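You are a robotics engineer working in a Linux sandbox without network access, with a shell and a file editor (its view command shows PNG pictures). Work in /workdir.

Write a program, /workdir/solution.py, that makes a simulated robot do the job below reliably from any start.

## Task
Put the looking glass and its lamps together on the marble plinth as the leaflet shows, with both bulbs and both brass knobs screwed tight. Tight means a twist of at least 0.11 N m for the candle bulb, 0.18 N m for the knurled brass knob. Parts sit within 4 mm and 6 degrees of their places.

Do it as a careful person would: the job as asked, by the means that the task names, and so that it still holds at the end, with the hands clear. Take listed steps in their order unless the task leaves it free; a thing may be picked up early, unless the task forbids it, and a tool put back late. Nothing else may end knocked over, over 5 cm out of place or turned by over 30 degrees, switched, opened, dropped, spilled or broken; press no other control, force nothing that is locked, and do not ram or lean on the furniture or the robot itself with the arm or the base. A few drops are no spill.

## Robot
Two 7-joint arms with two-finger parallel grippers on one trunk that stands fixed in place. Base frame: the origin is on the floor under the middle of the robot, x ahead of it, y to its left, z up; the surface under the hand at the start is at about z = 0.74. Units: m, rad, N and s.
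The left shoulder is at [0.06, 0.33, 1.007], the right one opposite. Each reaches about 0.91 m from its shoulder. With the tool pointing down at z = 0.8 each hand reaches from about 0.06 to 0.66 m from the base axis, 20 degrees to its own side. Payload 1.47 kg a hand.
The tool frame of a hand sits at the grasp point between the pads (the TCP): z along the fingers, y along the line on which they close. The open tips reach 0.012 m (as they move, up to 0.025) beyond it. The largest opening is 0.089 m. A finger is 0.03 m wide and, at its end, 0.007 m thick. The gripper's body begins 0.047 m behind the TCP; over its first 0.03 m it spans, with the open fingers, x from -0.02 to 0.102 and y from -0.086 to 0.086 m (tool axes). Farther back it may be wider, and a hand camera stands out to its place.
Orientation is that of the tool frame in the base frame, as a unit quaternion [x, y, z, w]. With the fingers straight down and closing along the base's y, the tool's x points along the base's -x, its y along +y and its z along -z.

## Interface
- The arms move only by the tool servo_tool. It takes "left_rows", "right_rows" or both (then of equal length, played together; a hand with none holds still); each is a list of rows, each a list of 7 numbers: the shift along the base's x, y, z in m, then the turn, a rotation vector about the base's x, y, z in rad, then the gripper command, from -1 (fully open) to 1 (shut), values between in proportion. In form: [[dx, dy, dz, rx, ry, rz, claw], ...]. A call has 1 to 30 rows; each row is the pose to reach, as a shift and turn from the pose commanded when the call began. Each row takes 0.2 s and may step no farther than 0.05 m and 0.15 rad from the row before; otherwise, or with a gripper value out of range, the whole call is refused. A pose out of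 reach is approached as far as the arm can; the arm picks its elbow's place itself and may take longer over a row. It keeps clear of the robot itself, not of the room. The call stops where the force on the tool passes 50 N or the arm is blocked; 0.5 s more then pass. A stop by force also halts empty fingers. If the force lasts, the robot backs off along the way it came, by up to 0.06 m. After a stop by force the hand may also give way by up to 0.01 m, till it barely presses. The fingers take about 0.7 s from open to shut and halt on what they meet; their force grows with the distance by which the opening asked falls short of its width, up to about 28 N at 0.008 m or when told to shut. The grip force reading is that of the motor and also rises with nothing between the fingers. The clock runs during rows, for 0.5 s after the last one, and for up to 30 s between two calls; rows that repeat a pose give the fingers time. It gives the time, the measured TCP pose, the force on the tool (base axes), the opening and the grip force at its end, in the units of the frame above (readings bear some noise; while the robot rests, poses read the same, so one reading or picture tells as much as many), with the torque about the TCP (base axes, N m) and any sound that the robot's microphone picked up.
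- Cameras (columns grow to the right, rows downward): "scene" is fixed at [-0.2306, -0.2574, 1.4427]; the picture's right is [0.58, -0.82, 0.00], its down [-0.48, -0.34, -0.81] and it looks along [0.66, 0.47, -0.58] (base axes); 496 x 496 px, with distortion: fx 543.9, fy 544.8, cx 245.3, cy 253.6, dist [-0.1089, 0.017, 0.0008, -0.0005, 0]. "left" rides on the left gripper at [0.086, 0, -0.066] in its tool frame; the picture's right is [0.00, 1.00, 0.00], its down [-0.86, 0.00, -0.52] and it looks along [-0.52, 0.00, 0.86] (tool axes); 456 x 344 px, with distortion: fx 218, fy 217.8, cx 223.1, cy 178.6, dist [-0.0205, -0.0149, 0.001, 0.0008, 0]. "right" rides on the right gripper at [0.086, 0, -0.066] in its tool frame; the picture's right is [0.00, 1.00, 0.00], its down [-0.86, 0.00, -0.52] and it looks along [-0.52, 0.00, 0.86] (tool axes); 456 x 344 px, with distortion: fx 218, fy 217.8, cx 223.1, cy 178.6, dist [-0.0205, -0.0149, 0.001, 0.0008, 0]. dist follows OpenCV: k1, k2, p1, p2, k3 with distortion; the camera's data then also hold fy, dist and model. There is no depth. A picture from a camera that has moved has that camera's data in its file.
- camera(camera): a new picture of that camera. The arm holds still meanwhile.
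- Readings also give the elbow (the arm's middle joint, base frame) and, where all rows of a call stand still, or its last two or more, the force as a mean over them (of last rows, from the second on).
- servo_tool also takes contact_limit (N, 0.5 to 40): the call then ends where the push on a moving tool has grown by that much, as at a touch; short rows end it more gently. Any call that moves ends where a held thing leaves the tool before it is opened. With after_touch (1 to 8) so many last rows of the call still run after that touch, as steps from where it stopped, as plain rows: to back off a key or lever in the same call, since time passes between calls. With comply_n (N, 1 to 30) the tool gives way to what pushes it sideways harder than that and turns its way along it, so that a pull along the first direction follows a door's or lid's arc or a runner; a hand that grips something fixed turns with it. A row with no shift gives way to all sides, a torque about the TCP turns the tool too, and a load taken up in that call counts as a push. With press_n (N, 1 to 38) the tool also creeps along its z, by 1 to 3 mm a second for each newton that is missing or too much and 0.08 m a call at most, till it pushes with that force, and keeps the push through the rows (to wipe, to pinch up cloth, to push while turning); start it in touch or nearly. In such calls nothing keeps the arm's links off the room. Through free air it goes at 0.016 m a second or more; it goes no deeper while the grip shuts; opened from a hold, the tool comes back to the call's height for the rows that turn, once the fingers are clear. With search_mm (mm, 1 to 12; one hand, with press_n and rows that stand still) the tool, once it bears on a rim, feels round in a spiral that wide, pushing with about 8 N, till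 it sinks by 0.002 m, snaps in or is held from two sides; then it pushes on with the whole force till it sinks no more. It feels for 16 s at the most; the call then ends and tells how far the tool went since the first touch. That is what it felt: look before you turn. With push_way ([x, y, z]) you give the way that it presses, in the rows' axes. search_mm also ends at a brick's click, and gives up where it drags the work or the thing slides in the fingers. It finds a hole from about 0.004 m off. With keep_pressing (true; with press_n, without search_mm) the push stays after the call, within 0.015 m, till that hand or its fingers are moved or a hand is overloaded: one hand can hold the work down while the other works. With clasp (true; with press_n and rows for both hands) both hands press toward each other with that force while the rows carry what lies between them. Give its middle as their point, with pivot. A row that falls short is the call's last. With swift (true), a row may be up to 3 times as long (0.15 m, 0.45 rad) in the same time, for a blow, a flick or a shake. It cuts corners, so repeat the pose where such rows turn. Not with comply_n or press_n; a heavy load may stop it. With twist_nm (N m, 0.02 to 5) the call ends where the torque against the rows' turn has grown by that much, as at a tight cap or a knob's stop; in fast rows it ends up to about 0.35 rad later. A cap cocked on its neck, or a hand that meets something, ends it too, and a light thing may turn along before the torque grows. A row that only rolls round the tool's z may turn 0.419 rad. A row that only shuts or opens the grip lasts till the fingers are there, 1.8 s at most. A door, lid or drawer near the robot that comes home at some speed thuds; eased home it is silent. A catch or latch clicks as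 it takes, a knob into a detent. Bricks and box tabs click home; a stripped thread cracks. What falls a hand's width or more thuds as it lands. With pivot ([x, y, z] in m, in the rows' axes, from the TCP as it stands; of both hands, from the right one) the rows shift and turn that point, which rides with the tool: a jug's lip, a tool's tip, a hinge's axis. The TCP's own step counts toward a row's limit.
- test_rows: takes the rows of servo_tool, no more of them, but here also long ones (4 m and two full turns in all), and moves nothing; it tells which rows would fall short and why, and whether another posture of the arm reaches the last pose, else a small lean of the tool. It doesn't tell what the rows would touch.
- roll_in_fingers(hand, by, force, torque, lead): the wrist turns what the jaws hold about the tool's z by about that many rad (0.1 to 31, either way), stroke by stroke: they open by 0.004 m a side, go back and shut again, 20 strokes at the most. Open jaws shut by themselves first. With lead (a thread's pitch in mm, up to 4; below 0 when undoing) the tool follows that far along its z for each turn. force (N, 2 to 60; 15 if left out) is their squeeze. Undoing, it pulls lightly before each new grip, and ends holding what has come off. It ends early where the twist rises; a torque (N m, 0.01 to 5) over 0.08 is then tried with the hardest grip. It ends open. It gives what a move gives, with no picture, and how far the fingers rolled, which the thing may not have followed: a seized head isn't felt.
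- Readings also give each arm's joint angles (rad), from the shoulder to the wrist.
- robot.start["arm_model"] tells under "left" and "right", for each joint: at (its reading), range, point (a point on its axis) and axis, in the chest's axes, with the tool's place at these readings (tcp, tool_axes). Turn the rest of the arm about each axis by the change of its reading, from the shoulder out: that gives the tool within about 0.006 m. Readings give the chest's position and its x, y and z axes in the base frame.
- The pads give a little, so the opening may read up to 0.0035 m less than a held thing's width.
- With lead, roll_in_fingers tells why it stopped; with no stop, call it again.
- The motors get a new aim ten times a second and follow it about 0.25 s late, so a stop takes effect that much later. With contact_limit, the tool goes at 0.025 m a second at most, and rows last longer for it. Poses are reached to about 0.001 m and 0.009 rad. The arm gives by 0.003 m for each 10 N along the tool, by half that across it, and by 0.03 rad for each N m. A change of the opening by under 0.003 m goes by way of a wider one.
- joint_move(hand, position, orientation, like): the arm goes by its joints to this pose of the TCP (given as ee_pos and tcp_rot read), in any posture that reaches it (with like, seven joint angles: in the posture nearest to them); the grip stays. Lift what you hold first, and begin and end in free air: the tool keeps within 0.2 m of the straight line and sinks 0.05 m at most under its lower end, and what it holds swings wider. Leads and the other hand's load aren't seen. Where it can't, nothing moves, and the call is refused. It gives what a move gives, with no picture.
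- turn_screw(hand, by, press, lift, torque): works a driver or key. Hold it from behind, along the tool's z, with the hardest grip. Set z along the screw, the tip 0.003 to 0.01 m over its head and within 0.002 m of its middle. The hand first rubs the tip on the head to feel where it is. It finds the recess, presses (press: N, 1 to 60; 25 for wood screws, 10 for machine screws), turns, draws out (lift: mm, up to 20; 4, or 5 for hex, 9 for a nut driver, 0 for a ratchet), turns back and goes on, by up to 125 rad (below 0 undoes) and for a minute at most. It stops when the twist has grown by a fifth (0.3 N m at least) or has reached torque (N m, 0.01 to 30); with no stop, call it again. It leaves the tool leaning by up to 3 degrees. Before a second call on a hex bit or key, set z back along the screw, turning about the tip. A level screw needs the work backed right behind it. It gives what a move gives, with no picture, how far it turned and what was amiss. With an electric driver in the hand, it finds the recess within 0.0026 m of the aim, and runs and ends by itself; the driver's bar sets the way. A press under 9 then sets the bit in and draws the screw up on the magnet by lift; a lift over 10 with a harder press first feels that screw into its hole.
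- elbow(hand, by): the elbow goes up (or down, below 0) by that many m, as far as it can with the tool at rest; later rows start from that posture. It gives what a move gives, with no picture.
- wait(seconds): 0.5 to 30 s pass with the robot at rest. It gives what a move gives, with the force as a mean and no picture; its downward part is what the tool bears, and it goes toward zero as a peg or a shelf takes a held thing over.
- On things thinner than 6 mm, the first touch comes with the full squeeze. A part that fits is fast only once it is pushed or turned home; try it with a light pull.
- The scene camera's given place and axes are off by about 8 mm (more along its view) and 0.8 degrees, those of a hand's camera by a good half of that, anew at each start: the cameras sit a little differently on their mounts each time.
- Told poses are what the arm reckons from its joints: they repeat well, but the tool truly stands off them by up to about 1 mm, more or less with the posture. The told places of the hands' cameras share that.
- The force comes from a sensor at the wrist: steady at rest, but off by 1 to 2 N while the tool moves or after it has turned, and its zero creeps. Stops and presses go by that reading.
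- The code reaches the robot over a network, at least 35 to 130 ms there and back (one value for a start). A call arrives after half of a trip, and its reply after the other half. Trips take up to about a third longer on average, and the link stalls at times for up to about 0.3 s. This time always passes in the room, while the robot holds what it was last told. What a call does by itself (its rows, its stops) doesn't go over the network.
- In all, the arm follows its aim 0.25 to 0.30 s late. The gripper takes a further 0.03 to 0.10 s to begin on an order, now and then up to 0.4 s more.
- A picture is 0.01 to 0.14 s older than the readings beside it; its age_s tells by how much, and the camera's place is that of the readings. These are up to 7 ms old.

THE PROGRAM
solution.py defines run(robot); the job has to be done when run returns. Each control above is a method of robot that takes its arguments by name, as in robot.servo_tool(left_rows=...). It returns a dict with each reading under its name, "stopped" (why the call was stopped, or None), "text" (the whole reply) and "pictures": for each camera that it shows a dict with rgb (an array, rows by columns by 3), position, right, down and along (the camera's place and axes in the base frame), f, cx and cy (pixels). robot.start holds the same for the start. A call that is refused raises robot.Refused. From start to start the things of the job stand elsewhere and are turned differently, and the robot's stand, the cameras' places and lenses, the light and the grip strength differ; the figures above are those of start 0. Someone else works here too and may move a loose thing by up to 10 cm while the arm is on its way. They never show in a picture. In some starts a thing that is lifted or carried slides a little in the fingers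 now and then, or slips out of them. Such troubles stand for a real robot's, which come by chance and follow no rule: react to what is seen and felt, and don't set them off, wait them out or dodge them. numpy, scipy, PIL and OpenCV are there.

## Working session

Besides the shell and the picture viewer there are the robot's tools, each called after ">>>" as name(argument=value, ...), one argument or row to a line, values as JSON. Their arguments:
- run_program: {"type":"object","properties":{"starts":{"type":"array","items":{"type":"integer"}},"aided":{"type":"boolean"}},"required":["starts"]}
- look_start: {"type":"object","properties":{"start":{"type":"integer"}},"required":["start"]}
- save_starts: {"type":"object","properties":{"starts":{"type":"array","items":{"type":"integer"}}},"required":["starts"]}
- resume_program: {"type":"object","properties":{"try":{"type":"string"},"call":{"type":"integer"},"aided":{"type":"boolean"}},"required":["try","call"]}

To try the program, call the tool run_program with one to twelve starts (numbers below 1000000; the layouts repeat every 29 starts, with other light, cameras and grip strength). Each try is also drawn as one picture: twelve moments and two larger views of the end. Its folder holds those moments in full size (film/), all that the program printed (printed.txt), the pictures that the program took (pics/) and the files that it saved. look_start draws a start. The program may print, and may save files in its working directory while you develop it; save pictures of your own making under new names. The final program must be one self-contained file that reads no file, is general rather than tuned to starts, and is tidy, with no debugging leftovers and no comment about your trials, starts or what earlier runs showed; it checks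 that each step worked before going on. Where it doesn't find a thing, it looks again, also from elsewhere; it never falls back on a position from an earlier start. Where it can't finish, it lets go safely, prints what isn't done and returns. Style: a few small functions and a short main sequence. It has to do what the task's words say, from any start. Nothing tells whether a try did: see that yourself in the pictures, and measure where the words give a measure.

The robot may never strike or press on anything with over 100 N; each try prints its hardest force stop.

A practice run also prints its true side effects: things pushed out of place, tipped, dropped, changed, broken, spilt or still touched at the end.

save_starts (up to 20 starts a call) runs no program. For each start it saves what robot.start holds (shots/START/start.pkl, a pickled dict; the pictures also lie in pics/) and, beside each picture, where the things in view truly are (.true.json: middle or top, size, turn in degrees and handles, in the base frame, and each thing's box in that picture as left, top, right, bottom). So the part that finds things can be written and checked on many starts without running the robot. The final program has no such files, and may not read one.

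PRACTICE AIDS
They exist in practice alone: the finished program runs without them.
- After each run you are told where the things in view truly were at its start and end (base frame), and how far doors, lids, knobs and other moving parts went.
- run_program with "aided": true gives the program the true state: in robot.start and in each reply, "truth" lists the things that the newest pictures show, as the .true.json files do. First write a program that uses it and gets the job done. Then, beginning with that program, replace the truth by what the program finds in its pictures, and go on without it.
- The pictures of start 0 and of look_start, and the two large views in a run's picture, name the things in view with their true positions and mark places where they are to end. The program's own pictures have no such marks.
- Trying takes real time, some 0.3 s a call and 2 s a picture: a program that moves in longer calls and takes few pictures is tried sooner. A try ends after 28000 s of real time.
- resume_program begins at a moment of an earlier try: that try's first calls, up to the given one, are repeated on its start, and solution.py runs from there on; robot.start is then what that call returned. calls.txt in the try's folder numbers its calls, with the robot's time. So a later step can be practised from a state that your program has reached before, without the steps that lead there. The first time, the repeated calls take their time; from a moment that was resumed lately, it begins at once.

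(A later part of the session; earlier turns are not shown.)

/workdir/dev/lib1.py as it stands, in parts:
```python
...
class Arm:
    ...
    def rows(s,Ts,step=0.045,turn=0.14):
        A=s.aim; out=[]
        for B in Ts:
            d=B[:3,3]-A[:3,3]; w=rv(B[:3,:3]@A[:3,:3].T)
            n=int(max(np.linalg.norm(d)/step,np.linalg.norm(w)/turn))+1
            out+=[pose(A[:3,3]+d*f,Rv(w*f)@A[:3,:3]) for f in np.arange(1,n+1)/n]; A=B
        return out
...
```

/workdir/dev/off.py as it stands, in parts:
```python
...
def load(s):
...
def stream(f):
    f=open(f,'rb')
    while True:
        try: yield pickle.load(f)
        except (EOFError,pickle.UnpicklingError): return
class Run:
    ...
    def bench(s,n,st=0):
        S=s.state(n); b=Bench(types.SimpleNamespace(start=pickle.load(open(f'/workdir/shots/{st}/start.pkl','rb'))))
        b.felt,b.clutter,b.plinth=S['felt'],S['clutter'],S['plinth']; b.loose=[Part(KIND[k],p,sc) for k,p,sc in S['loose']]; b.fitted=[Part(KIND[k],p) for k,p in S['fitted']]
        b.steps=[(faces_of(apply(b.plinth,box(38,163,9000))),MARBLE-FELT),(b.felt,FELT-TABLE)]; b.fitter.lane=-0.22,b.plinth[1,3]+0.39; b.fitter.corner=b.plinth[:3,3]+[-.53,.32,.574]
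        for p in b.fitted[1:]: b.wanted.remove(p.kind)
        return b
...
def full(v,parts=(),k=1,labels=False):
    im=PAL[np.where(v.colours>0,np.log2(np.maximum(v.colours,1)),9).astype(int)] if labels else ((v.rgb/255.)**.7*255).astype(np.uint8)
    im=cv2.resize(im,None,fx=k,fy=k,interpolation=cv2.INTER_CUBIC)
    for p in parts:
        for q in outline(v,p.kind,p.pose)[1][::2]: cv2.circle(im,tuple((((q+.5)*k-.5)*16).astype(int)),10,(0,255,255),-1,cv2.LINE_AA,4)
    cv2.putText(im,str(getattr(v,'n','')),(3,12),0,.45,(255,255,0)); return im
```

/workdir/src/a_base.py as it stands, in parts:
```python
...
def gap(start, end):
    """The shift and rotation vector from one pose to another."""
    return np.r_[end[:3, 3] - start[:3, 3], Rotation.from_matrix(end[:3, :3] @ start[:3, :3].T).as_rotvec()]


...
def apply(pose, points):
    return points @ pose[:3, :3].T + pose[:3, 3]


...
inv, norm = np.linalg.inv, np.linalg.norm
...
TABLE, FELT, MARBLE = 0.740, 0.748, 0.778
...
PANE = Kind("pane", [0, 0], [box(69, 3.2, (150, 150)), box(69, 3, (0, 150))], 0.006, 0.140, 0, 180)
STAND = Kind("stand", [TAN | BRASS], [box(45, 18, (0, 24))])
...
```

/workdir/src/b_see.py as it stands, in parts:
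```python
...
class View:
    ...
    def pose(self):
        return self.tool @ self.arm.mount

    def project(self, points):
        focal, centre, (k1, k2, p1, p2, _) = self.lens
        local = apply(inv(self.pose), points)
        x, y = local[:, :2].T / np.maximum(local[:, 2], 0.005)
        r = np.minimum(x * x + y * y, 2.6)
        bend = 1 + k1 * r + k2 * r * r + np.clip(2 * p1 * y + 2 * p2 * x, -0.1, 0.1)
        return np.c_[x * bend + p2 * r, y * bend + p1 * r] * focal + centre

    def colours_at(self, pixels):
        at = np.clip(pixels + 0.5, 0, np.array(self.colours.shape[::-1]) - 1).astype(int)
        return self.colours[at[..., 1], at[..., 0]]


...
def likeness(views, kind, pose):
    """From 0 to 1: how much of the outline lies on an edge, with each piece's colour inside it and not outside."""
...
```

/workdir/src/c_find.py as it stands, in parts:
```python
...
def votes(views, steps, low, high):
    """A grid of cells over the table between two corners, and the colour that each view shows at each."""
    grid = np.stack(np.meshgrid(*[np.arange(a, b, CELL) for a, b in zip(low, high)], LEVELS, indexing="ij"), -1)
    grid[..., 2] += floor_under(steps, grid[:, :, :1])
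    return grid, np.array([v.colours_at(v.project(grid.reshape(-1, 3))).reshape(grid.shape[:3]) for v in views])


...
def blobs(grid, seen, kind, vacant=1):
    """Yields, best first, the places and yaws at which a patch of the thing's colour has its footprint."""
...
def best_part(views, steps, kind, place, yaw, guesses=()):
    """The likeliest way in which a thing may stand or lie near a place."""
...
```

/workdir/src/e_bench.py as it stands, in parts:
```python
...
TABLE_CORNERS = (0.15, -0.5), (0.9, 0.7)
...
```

View /workdir/v/a.jpg

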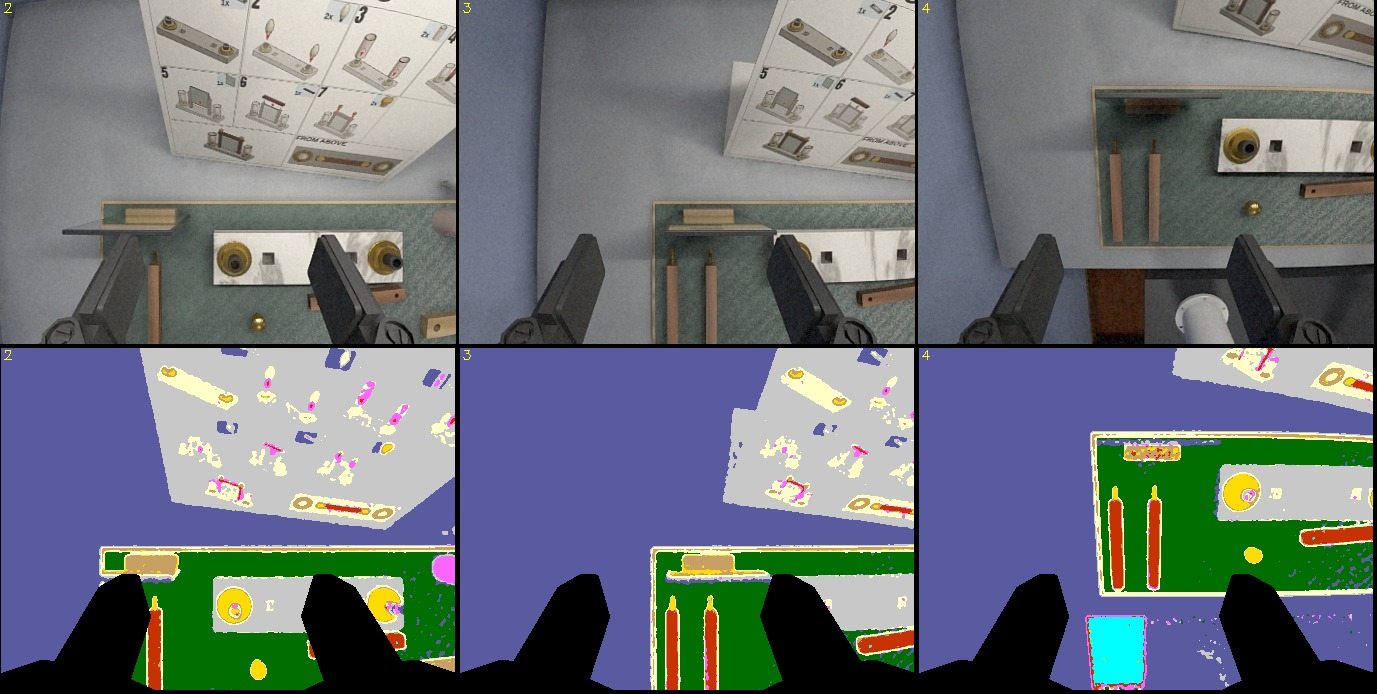

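```bash
cd /workdir/dev; grep -E "calib|pane|SURVEY" ../runs/024_start52/log.txt | head -12 | cut -c1-130; grep -h "calib left" ../runs/024_start*/log.txt | grep "v10\]" | cut -c1-80; cat > t5.py <<'E'
from off import *
R=Run(24,52)
for S in stream(R.dir+'/states.pkl'):
    if S['n']<102: print(S['n'],[(p[:2,3],round(s,2)) for k,p,s in S['loose'] if k=='pane'],end='; ')
print(); print(gap(R.L[10]['mount'] if R.L[10]['hand']=='left' else R.L[20]['mount'],R.A['left'].mount)*1000)
b=R.bench(99,23); V=R[88:100]; grid,seen=votes(V,b.steps,*TABLE_CORNERS)
for pl,yaw in itertools.islice(blobs(grid,seen,STAND),8):
    p=best_part(V,b.steps,PANE,pl,yaw); print(pl,yaw,p.score,p.pose[:3,3])
E
python t5.py
```

```text
[46|c36|v10] calib left [0.4655 0.168  0.778 ] 0.07 like 0.80
[86|c68|v20] calib right [0.4647 0.1682 0.778 ] 0.00 like 0.75
[86|c68|v20] SURVEY
[86|c68|v20]   found 0.41 pane@[0.5405 0.4646 0.823 ] lean 0.0 ERR [ 5.5 11.6  0. ] true tilt 0 yaw 90.6/-90.0
[142|c96|v28] calib left [0.4653 0.1679 0.778 ] -0.01 like 0.80
[323|c153|v40]   found 0.43 pane@[ 0.3177 -0.0824  0.823 ] lean 0.0 ERR [-217.3 -535.4    0. ] true tilt 0 yaw 99.6/-90.0
[854|c422|v88] == MOVE pane [0.4653 0.1679 0.778 ] real 1146 cpu 79
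[877|c437|v92]   found 0.38 pane@[ 0.3201 -0.1524  0.8255] lean 0.2 ERR [-214.9 -605.4    2.5] true tilt 0 yaw 90.3/-90.0
[902|c451|v96]   found 0.40 pane@[ 0.3509 -0.0959  0.823 ] lean 0.0 ERR [-184.1 -548.9    0. ] true tilt 0 yaw -179.5/-90.0
[925|c465|v100]   found 0.36 pane@[ 0.3199 -0.0517  0.823 ] lean 0.0 ERR [-215.1 -504.7    0. ] true tilt 0 yaw 90.4/-90.0
[950|c481|v104]   found 0.38 pane@[ 0.3209 -0.0524  0.823 ] lean 0.0 ERR [-214.1 -505.4    0. ] true tilt 0 yaw 89.4/-90.0
[966|c492|v106]   approach  pane@[ 0.3211 -0.0526  0.823 ] lean 0.0 ERR [-213.9 -505.6    0. ] true tilt 0 yaw 89.5/-90.0 like [0.
[50|c37|v10] calib left [0.5161 0.1186 0.778 ] 0.15 like 0.78
[49|c37|v10] calib left [0.6149 0.1686 0.778 ] 0.05 like 0.75
[53|c37|v10] calib left [0.515  0.1183 0.778 ] -0.03 like 0.76
[48|c36|v10] calib left [0.4641 0.2183 0.778 ] -0.05 like 0.65
[48|c38|v10] calib left [0.4649 0.1184 0.778 ] -0.03 like 0.79
[52|c37|v10] calib left [0.6151 0.1681 0.778 ] -0.01 like 0.82
[46|c37|v10] calib left [0.5145 0.1688 0.778 ] 0.10 like 0.76
[46|c36|v10] calib left [0.4655 0.168  0.778 ] 0.07 like 0.80
[48|c37|v10] calib left [0.5148 0.1186 0.778 ] 0.06 like 0.68
[50|c36|v10] calib left [0.4651 0.1685 0.778 ] 0.09 like 0.78
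[48|c37|v10] calib left [0.4654 0.118  0.778 ] 0.11 like 0.80
[50|c37|v10] calib left [0.6147 0.2184 0.778 ] -0.02 like 0.76
20 [(array([0.54 , 0.465]), np.float64(0.41))]; 32 [(array([0.54 , 0.465]), np.float64(0.41))]; 40 [(array([ 0.318, -0.082]), np.float64(0.43))]; 48 [(array([ 0.318, -0.082]), np.float64(0.43))]; 56 [(array([ 0.318, -0.082]), np.float64(0.43))]; 64 [(array([ 0.318, -0.082]), np.float64(0.43))]; 70 [(array([ 0.318, -0.082]), np.float64(0.43))]; 78 [(array([ 0.318, -0.082]), np.float64(0.43))]; 84 [(array([ 0.318, -0.082]), np.float64(0.43))]; 92 [(array([ 0.32 , -0.153]), np.float64(0.38))]; 96 [(array([ 0.351, -0.096]), np.float64(0.4))]; 100 [(array([ 0.32 , -0.052]), np.float64(0.36))]; 
[ 1.393 -0.244  0.596 -0.796 -3.935  1.07 ]
[ 0.318 -0.128] 90.0 0.3528125666427998 [ 0.32  -0.126  0.748]
[ 0.318 -0.092] 99.0 0.3825639564968325 [ 0.32  -0.091  0.748]
[ 0.318 -0.164] 90.0 0.3465507151479884 [ 0.317 -0.165  0.748]
[ 0.528 -0.5  ] 90.0 0.43116049698242165 [ 0.527 -0.509  0.74 ]
[0.336 0.256] 45.0 0.2113138511729943 [0.339 0.254 0.748]
[0.36  0.286] 45.0 0.2542742743653595 [0.369 0.254 0.748]
[ 0.318 -0.056] 99.0 0.366493460669515 [ 0.319 -0.055  0.748]
[ 0.282 -0.158] 0.0 0.3228818269517083 [ 0.281 -0.158  0.748]
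```

```bash
cd /workdir/dev; cat > t6.py <<'E'
from off import *
import off
cv2.setNumThreads(1)
def coh(views,pose):
    out=[]
    for v in views:
        for side in (-1,1):
            P=[v.project(apply(pose,np.c_[np.linspace(-.066,.066,60),np.full(60,side*.003),np.full(60,.15)]))][0]
            d=P[-1]-P[0]; n=np.array([d[1],-d[0]])/norm(d); ok=v.colours_at(P)>0
            if ok.sum()<20: continue
            A=cv2.remap(v.image,(P[ok,None]+n*np.arange(-2,2.1,.5)[:,None]).astype(np.float32),None,cv2.INTER_CUBIC); g=np.gradient(A,axis=1)
            out.append(np.mean(norm(ndimage.uniform_filter1d(g,15,axis=0),axis=2).max(1)))
    return np.mean(np.minimum(out,.4)) if out else 0
for r,st in eval(sys.argv[1]):
    R=Run(r,st); rows=[]
    for S in stream(R.dir+'/states.pkl'):
        n=S['n']; b=R.bench(n,st%29)
        if any(p.kind is PANE for p in b.fitted): break
        V=R[:20] if n==20 else R[n-4:n]; c=np.mean([v.tool[:2,3] for v in V],0); grid,seen=votes(V,b.steps,*(TABLE_CORNERS if n==20 else (c-.22,c+.22))); T=b.plinth[:2,3]+[.07,.285]
        for pl,yaw in itertools.islice(blobs(grid,seen,STAND),8 if n==20 else 4):
            if n>20 and norm(pl-c)>.16: continue
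            p=best_part(V,b.steps,PANE,pl,yaw); pt=np.array([[*pl,MARBLE]]); W=sorted(V, key=lambda v: norm(v.pose[:3, 3] - pt) + (v.colours_at(v.project(pt))[0] == 0))[:6]
            rows.append((r,st,n,norm(p.place-T),norm(c-T),p.score,likeness(W,STAND,p.pose),coh(W,p.pose)))
    pickle.dump(rows,open(f'/tmp/pane_{r}_{st}.pkl','wb'))
E
export OMP_NUM_THREADS=1; (python t6.py "[(24,s) for s in (3,21,30,35,54,57)]+[(23,s) for s in (0,1,6)]" & python t6.py "[(24,s) for s in (5,39,52,42,55,56)]+[(23,s) for s in (9,18,25)]"; wait); cat > t7.py <<'E'
import pickle,glob,numpy as np
np.set_printoptions(precision=2,suppress=True,linewidth=200)
A=np.array([r for f in glob.glob('/tmp/pane_*.pkl') for r in pickle.load(open(f,'rb'))])
for name,m in dict(true_survey=(A[:,3]<.005)&(A[:,2]==20),true_scan=(A[:,3]<.005)&(A[:,2]>20)&(A[:,4]<.05),true_side=(A[:,3]<.005)&(A[:,2]>20)&(A[:,4]>.05),misfit=(A[:,3]>.005)&(A[:,3]<.06),false=A[:,3]>.06).items():
    print(name,m.sum(),*[np.percentile(A[m,k],[0,5,50,95,100]) for k in range(5,A.shape[1])] if m.any() else '')
E
python t7.py
```

```text
true_survey 25 [0.52 0.53 0.65 0.72 0.74] [0.12 0.18 0.22 0.26 0.3 ] [0.38 0.38 0.4  0.4  0.4 ]
true_scan 15 [0.54 0.56 0.6  0.65 0.65] [0.13 0.13 0.15 0.19 0.2 ] [0.4 0.4 0.4 0.4 0.4]
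true_side 5 [0.62 0.62 0.65 0.66 0.66] [0.11 0.11 0.14 0.19 0.2 ] [0.4 0.4 0.4 0.4 0.4]
misfit 89 [0.24 0.3  0.42 0.52 0.58] [0.04 0.04 0.06 0.11 0.13] [0.09 0.13 0.39 0.4  0.4 ]
false 540 [0.04 0.09 0.33 0.43 0.52] [0.02 0.04 0.09 0.28 0.43] [0.   0.06 0.17 0.28 0.4 ]
```

```bash
cd /workdir && wc -l src/* && cat src/a_base.py src/b_see.py
```

```text
  147 src/a_base.py
  160 src/b_see.py
  128 src/c_find.py
  197 src/d_arm.py
  249 src/e_bench.py
  217 src/f_task.py
 1098 total
"""Puts the looking glass and its lamps together on the marble plinth, in the leaflet's order.

The hand cameras find the parts by colour and outline. A part that lies down, or that the left hand
cannot take from above, is first stood on a free spot; the left hand then fits it by feel.
Poses are 4x4 matrices in the base frame. A part's frame is at its foot, with z along its axis.
"""
import itertools
import re
from contextlib import suppress
from dataclasses import dataclass
from functools import cache, cached_property, partial

import cv2
import numpy as np
from scipy import ndimage
from scipy.spatial import ConvexHull, KDTree
from scipy.spatial.transform import Rotation


class Trouble(Exception):
    """A step did not work."""


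# ---------------------------------------------------------------- poses

def shift(x=0.0, y=0.0, z=0.0):
    pose = np.eye(4)
    pose[:3, 3] = x, y, z
    return pose


def twist(step):
    """The pose for a shift and a rotation vector."""
    pose = shift(*step[:3])
    pose[:3, :3] = cv2.Rodrigues(np.array(step[3:], float))[0]
    return pose


def turn(x=0.0, y=0.0, z=0.0):
    return twist(np.r_[0, 0, 0, np.radians([x, y, z])])


def gap(start, end):
    """The shift and rotation vector from one pose to another."""
    return np.r_[end[:3, 3] - start[:3, 3], Rotation.from_matrix(end[:3, :3] @ start[:3, :3].T).as_rotvec()]


def moved(pose, step):
    return shift(*pose[:3, 3]) @ twist(step) @ shift(*-pose[:3, 3]) @ pose


def apply(pose, points):
    return points @ pose[:3, :3].T + pose[:3, 3]


def heading(vector):
    return np.degrees(np.arctan2(vector[1], vector[0]))


def lean(pose):
    return np.degrees(np.arccos(np.clip(pose[2, 2], -1, 1)))


inv, norm = np.linalg.inv, np.linalg.norm
DOWN = turn(x=180)


# ---------------------------------------------------------------- shapes

def box(x, y, z):
    """The corners of a box; each span is a half width or a (low, high) pair, in mm."""
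    return np.array(list(itertools.product(*[(-s, s) if np.isscalar(s) else s for s in (x, y, z)]))) / 1000


def lathe(*rings, y=0):
    """Points on a round body, from (height, radius) pairs in mm."""
    angles = np.radians(np.arange(0, 360, 12))
    return np.array([(r * np.cos(a), y + r * np.sin(a), h) for h, r in rings for a in angles]) / 1000


def distance(faces, points):
    """How far points are, at least, from a convex body; below 0 inside it."""
    return (points @ faces[:, :3].T + faces[:, 3]).max(-1)


def faces_of(piece):
    return np.unique(ConvexHull(np.r_[piece, piece - [0, 0, 1e-4]]).equations.round(5), axis=0)


GREEN, GREY, WHITE, CREAM, PINK, TAN, BRASS, WOOD, RUST = (1 << i for i in range(9))
TABLE, FELT, MARBLE = 0.740, 0.748, 0.778


@dataclass(eq=False)
class Kind:
    name: str
    colours: list       # of each piece; 0 where only its edges tell
    pieces: list        # convex, the main one first
    width: float = 0    # between the fingers
    hold: float = 0     # height of the TCP over the foot when it is held from above
    waist: float = 0    # height of the pads when it is held from the side
    symmetry: int = 15  # a turn about its axis, in degrees, that leaves it the same

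    @property
    def gape(self):
        return self.width + 0.018

    @property
    def points(self):
        return np.vstack(self.pieces)

    @cached_property
    def faces(self):
        return [faces_of(piece) for piece in self.pieces]

    def distance(self, points):
        return np.min([distance(faces, points) for faces in self.faces], 0)

    @cached_property
    def cloud(self):
        """Points all over its surface."""
        spans = [np.linspace(a, b, int((b - a) / 0.007) + 2) for a, b in zip(self.points.min(0), self.points.max(0))]
        points = np.array(list(itertools.product(*spans)))
        return np.r_[points[abs(self.distance(points) + 0.002) < 0.003], self.points[::3]]

    @cached_property
    def middle(self):
        """The middle of what has the main colour."""
        points = np.vstack(self.pieces[:self.colours.count(self.colours[0])])
        return (points.min(0) + points.max(0)) / 2


PLINTH = Kind("plinth", [WHITE] + [0, 0, 0] * 2, [box(45, 170, 0)] + [piece for s in (1, -1) for piece in (
    box(10.4, (74 * s - 10.4, 74 * s + 10.4), 0), lathe((0, 31), (3, 31), y=134 * s),
    lathe((10, 11.8), (30, 11.8), y=134 * s))])
SOCKETS = Kind("sockets", [BRASS, BRASS], [lathe((38, 31), (46, 31), y=y) for y in (134, -134)])
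BULB = Kind("bulb", [CREAM | WHITE, 0], [
    lathe((18.5, 7.8), (25, 11.1), (35, 14.7), (45, 16.9), (52, 17.3), (62, 16.6), (68, 15.3), (75, 12.9), (85, 8.3), (92, 2.4)),
    lathe((0, 3.5), (3, 6.3), (18.5, 6.7))], 0.035, 0.063, 0.052)
SHADE = Kind("shade", [PINK], [lathe((0, 27), (115, 27))], 0.054, 0.105, 0.065)
POST = Kind("post", [WOOD, BRASS | TAN], [box(10, 10, (0, 174)), lathe((174, 3), (200, 3))], 0.020, 0.168, 0.090, 360)
PANE = Kind("pane", [0, 0], [box(69, 3.2, (150, 150)), box(69, 3, (0, 150))], 0.006, 0.140, 0, 180)
STAND = Kind("stand", [TAN | BRASS], [box(45, 18, (0, 24))])
RAIL = Kind("rail", [WOOD], [box(90, 12, (0, 16))], 0.024, 0.027, 0, 180)
KNOB = Kind("knob", [BRASS, BRASS], [lathe((12, 10), (14.5, 13), (23, 13), (27.5, 7), (29.3, 1)),
                                     lathe((0, 8.2), (12, 8.2))], 0.026, 0.035, 0.020)
ROUND = BULB, SHADE, KNOB


@cache
def hand(opening):
    """The fingers, knuckles, body and camera of a hand, in its tool frame."""
    half = opening * 500
    tip = 25 - 13 * (half / 44.5) ** 3
    finger = np.r_[box(15, (half, half + 7), (tip, tip)), box(15, (half, half + 14), (tip - 46, tip - 8))]
    knuckle = np.r_[box(15, (half, half + 20), (tip - 42, tip - 42)), box(20, (0, half + 45), (-80, -47))]
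    return Kind("hand", [], [finger, finger * [1, -1, 1], knuckle, knuckle * [1, -1, 1], box(40, 55, (-280, -80)),
                             box((-70, -40), 20, (-150, -100)), box((40, 105), 20, (-100, -47))])


# ---------------------------------------------------------------- seeing

# Colours with their log(red / green) and log(blue / green), against white.
COLOURS, TINTS = map(np.array, zip(
    (GREEN, (-0.175, -0.03)), (GREY, (-0.05, 0.06)), (WHITE, (0, 0)), (CREAM, (0, -0.06)), (CREAM, (0.02, -0.12)),
    (PINK, (0.06, 0.02)), (PINK, (0.16, -0.02)), (TAN, (0.12, -0.22)), (TAN, (0.19, -0.33)), (BRASS, (0.04, -0.25)),
    (BRASS, (0.12, -0.45)), (BRASS, (0.2, -0.8)), (WOOD, (0.26, -0.16)), (WOOD, (0.37, -0.36)),
    (RUST, (0.56, -0.36))))


def nearest_tint(tints):
    return (tints @ TINTS.T - (TINTS ** 2).sum(1) / 2).argmax(-1)


def white_point(tints):
    """A camera's colour cast: roughly from the felt, then from felt, table and marble together."""
    white = np.median(tints[tints[:, 0] < np.percentile(tints[:, 0], 12)], 0) - TINTS[0]
    for _ in range(6):
        index = nearest_tint(tints - white)
        white = np.mean([np.median(tints[index == i], 0) - TINTS[i] for i in range(3) if (index == i).any()], 0)
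    return white


class View:
    """A picture of a hand camera, with the colour of each pixel (0 where the fingers hide it)."""

    def __init__(self, arm, picture):
        self.arm, self.tool = arm, arm.pose
        self.lens = np.array([picture["f"], picture["fy"]]), np.array([picture["cx"], picture["cy"]]), picture["dist"]
        rgb = picture["rgb"].astype(np.float32)
        self.image = np.sqrt(cv2.GaussianBlur(rgb, (0, 0), 0.6))
        logs = np.log(cv2.GaussianBlur(rgb, (0, 0), 1) + 4)
        tints = logs[..., ::2] - logs[..., 1:2]
        if arm.white is None:
            arm.white = white_point(tints[logs[..., 1] > 3.6])
        self.colours = COLOURS[nearest_tint(tints - arm.white)].astype(np.uint16)
        for piece in hand(arm.opening).pieces[:4]:
            hull = cv2.convexHull(self.project(apply(self.tool, piece)).astype(np.int32))
            cv2.polylines(cv2.fillConvexPoly(self.colours, hull, 0), [hull], True, 0, 5)
        self.colours[[0, -1]] = self.colours[:, [0, -1]] = 0

    @property
    def pose(self):
        return self.tool @ self.arm.mount

    def project(self, points):
        focal, centre, (k1, k2, p1, p2, _) = self.lens
        local = apply(inv(self.pose), points)
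        x, y = local[:, :2].T / np.maximum(local[:, 2], 0.005)
        r = np.minimum(x * x + y * y, 2.6)
        bend = 1 + k1 * r + k2 * r * r + np.clip(2 * p1 * y + 2 * p2 * x, -0.1, 0.1)
        return np.c_[x * bend + p2 * r, y * bend + p1 * r] * focal + centre

    def colours_at(self, pixels):
        at = np.clip(pixels + 0.5, 0, np.array(self.colours.shape[::-1]) - 1).astype(int)
        return self.colours[at[..., 1], at[..., 0]]


def outline(view, kind, pose):
    """Points along a thing's outline in a view: their places, pixels, outward normals and pieces."""
    found = []
    for i, piece in enumerate(kind.pieces):
        corners = apply(pose, piece)
        pixels = view.project(corners)
        ring = cv2.convexHull(pixels.astype(np.float32), returnPoints=False)[:, 0]
        ring = np.r_[ring, ring[0]]
        sides = np.diff(pixels[ring], axis=0)
        ends = np.r_[0, np.cumsum(norm(sides, axis=1))]
        at = np.linspace(0, ends[-1], int(np.clip(ends[-1] / 2, 8, 150)) + 2)[1:-1]
        along = sides[np.searchsorted(ends, at) - 1]
        found.append((np.stack([np.interp(at, ends, c) for c in corners[ring].T], 1),
                      along[:, ::-1] * [1, -1] / (norm(along, axis=1)[:, None] + 1e-9), np.full(len(at), i)))
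    points, normals, pieces = map(np.concatenate, zip(*found))
    pixels, main = view.project(points), pieces == 0
    keep = main | (kind is PLINTH) | ((pixels @ normals[main].T - (pixels * normals)[main].sum(1)).max(1) > 1)
    return points[keep], pixels[keep], normals[keep], pieces[keep]


def edges(view, kind, pose, reach):
    """Looks across the outline for the edge: places, pixels per metre of shift, misses in pixels, weights."""
    points, pixels, normals, pieces = outline(view, kind, pose)
    steps = np.arange(-reach - 2, reach + 2.1, 0.5)
    across = (pixels[:, None] + normals[:, None] * steps[:, None]).astype(np.float32)
    colours, wanted = view.colours_at(across), np.array(kind.colours)[pieces, None]
    own = colours & wanted > 0
    slope = norm(np.gradient(cv2.remap(view.image, across, None, cv2.INTER_CUBIC), axis=1), axis=2)
    peak = (slope >= np.roll(slope, 1, 1)) & (slope >= np.roll(slope, -1, 1))
    suits = np.where(wanted > 0, (0.2 + own[:, :-8]) * (1.3 - own[:, 8:]), 1)
    merit = (slope * peak * np.exp(-(steps / reach) ** 2))[:, 4:-4] * suits
    best = merit.argmax(1) + 4
    before, top, after = (slope[np.arange(len(best)), best + i] for i in (-1, 0, 1))
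    misses = steps[best] + np.clip((after - before) / (8 * top - 4 * before - 4 * after + 1e-6), -0.25, 0.25)
    rates = np.stack([((view.project(points + d) - pixels) * normals).sum(1) * 1e4 for d in np.eye(3) / 1e4], 1)
    return points, rates, misses, np.clip(merit.max(1) / 0.4, 0.01, 1) * (colours > 0).all(1)


def solve(rows, misses, weights, scale, damping):
    """Least squares that gives little weight to outliers."""
    step = np.zeros(rows.shape[1])
    for spread in (3 * scale, 2 * scale, scale, scale):
        weighted = rows.T * (weights / (1 + ((rows @ step - misses) / spread) ** 2))
        step = np.linalg.solve(weighted @ rows + np.diag(damping), weighted @ misses)
    return step


DAMPING = np.array([3e4, 3e4, 3e4, 30, 30, 30])
SLIDE, FREE = [0, 1, 5], [0, 1, 2, 3, 4, 5]


def fit(views, kind, pose, axes, reaches=(8, 6, 4, 3, 2, 2)):
    """Moves a pose along some of its six axes until a thing's outline lies on the edges."""
    for reach in reaches:
        points, rates, misses, weights = map(np.concatenate, zip(*[edges(v, kind, pose, reach) for v in views]))
        rates = rates @ pose[:3, :3]
        rows = np.c_[rates, np.cross(apply(inv(pose), points), rates)]
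        pose = pose @ twist(solve(rows[:, axes], misses, weights, reach / 4, DAMPING[axes]) @ np.eye(6)[axes])
    return pose


def calibrate(views, plinth):
    """Fits the plinth's pose and the way the camera sits on the hand to views of one hand."""
    for reach in (12, 10, 8, 6, 4, 3, 2, 2, 2):
        found = []
        for view in views:
            points, rates, misses, weights = edges(view, PLINTH, plinth, reach)
            own, camera = (np.c_[rates @ p[:3, :3], np.cross(points - p[:3, 3], rates) @ p[:3, :3]] for p in (plinth, view.pose))
            found.append((np.c_[own[:, SLIDE], -camera], misses, weights))
        step = solve(*map(np.concatenate, zip(*found)), reach / 4, DAMPING[SLIDE + FREE])
        plinth = plinth @ twist([*step[:2], 0, 0, 0, step[2]])
        views[0].arm.mount = views[0].arm.mount @ twist(step[3:])
    return plinth


def likeness(views, kind, pose):
    """From 0 to 1: how much of the outline lies on an edge, with each piece's colour inside it and not outside."""
    sharp, bounded, pieces = [], [], []
    for view in views:
        _, rates, misses, weights = edges(view, kind, pose, 4)
        _, pixels, normals, piece = outline(view, kind, pose)
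        slack = 0.7 + norm(rates, axis=1) / 2000
        inner, outer = (view.colours_at(pixels + normals * k * slack[:, None]) & np.array(kind.colours)[piece] > 0 for k in (-1.7, 3.5))
        seen = weights > 0
        sharp += list((np.minimum(2 * weights, 1) * np.exp(-(misses / slack) ** 2))[seen])
        bounded += list((inner & ~outer | (kind is PANE))[seen])
        pieces += list(piece[seen])
    shares = (np.bincount(pieces + [9], bounded + [0]) + 0.6) / (np.bincount(pieces + [9]) + 2)
    return sum(sharp) / (len(sharp) + 5) * min(1, 0.3 + shares[0]) * (min(1, shares[1] / 0.3) if kind is POST else 1)
```

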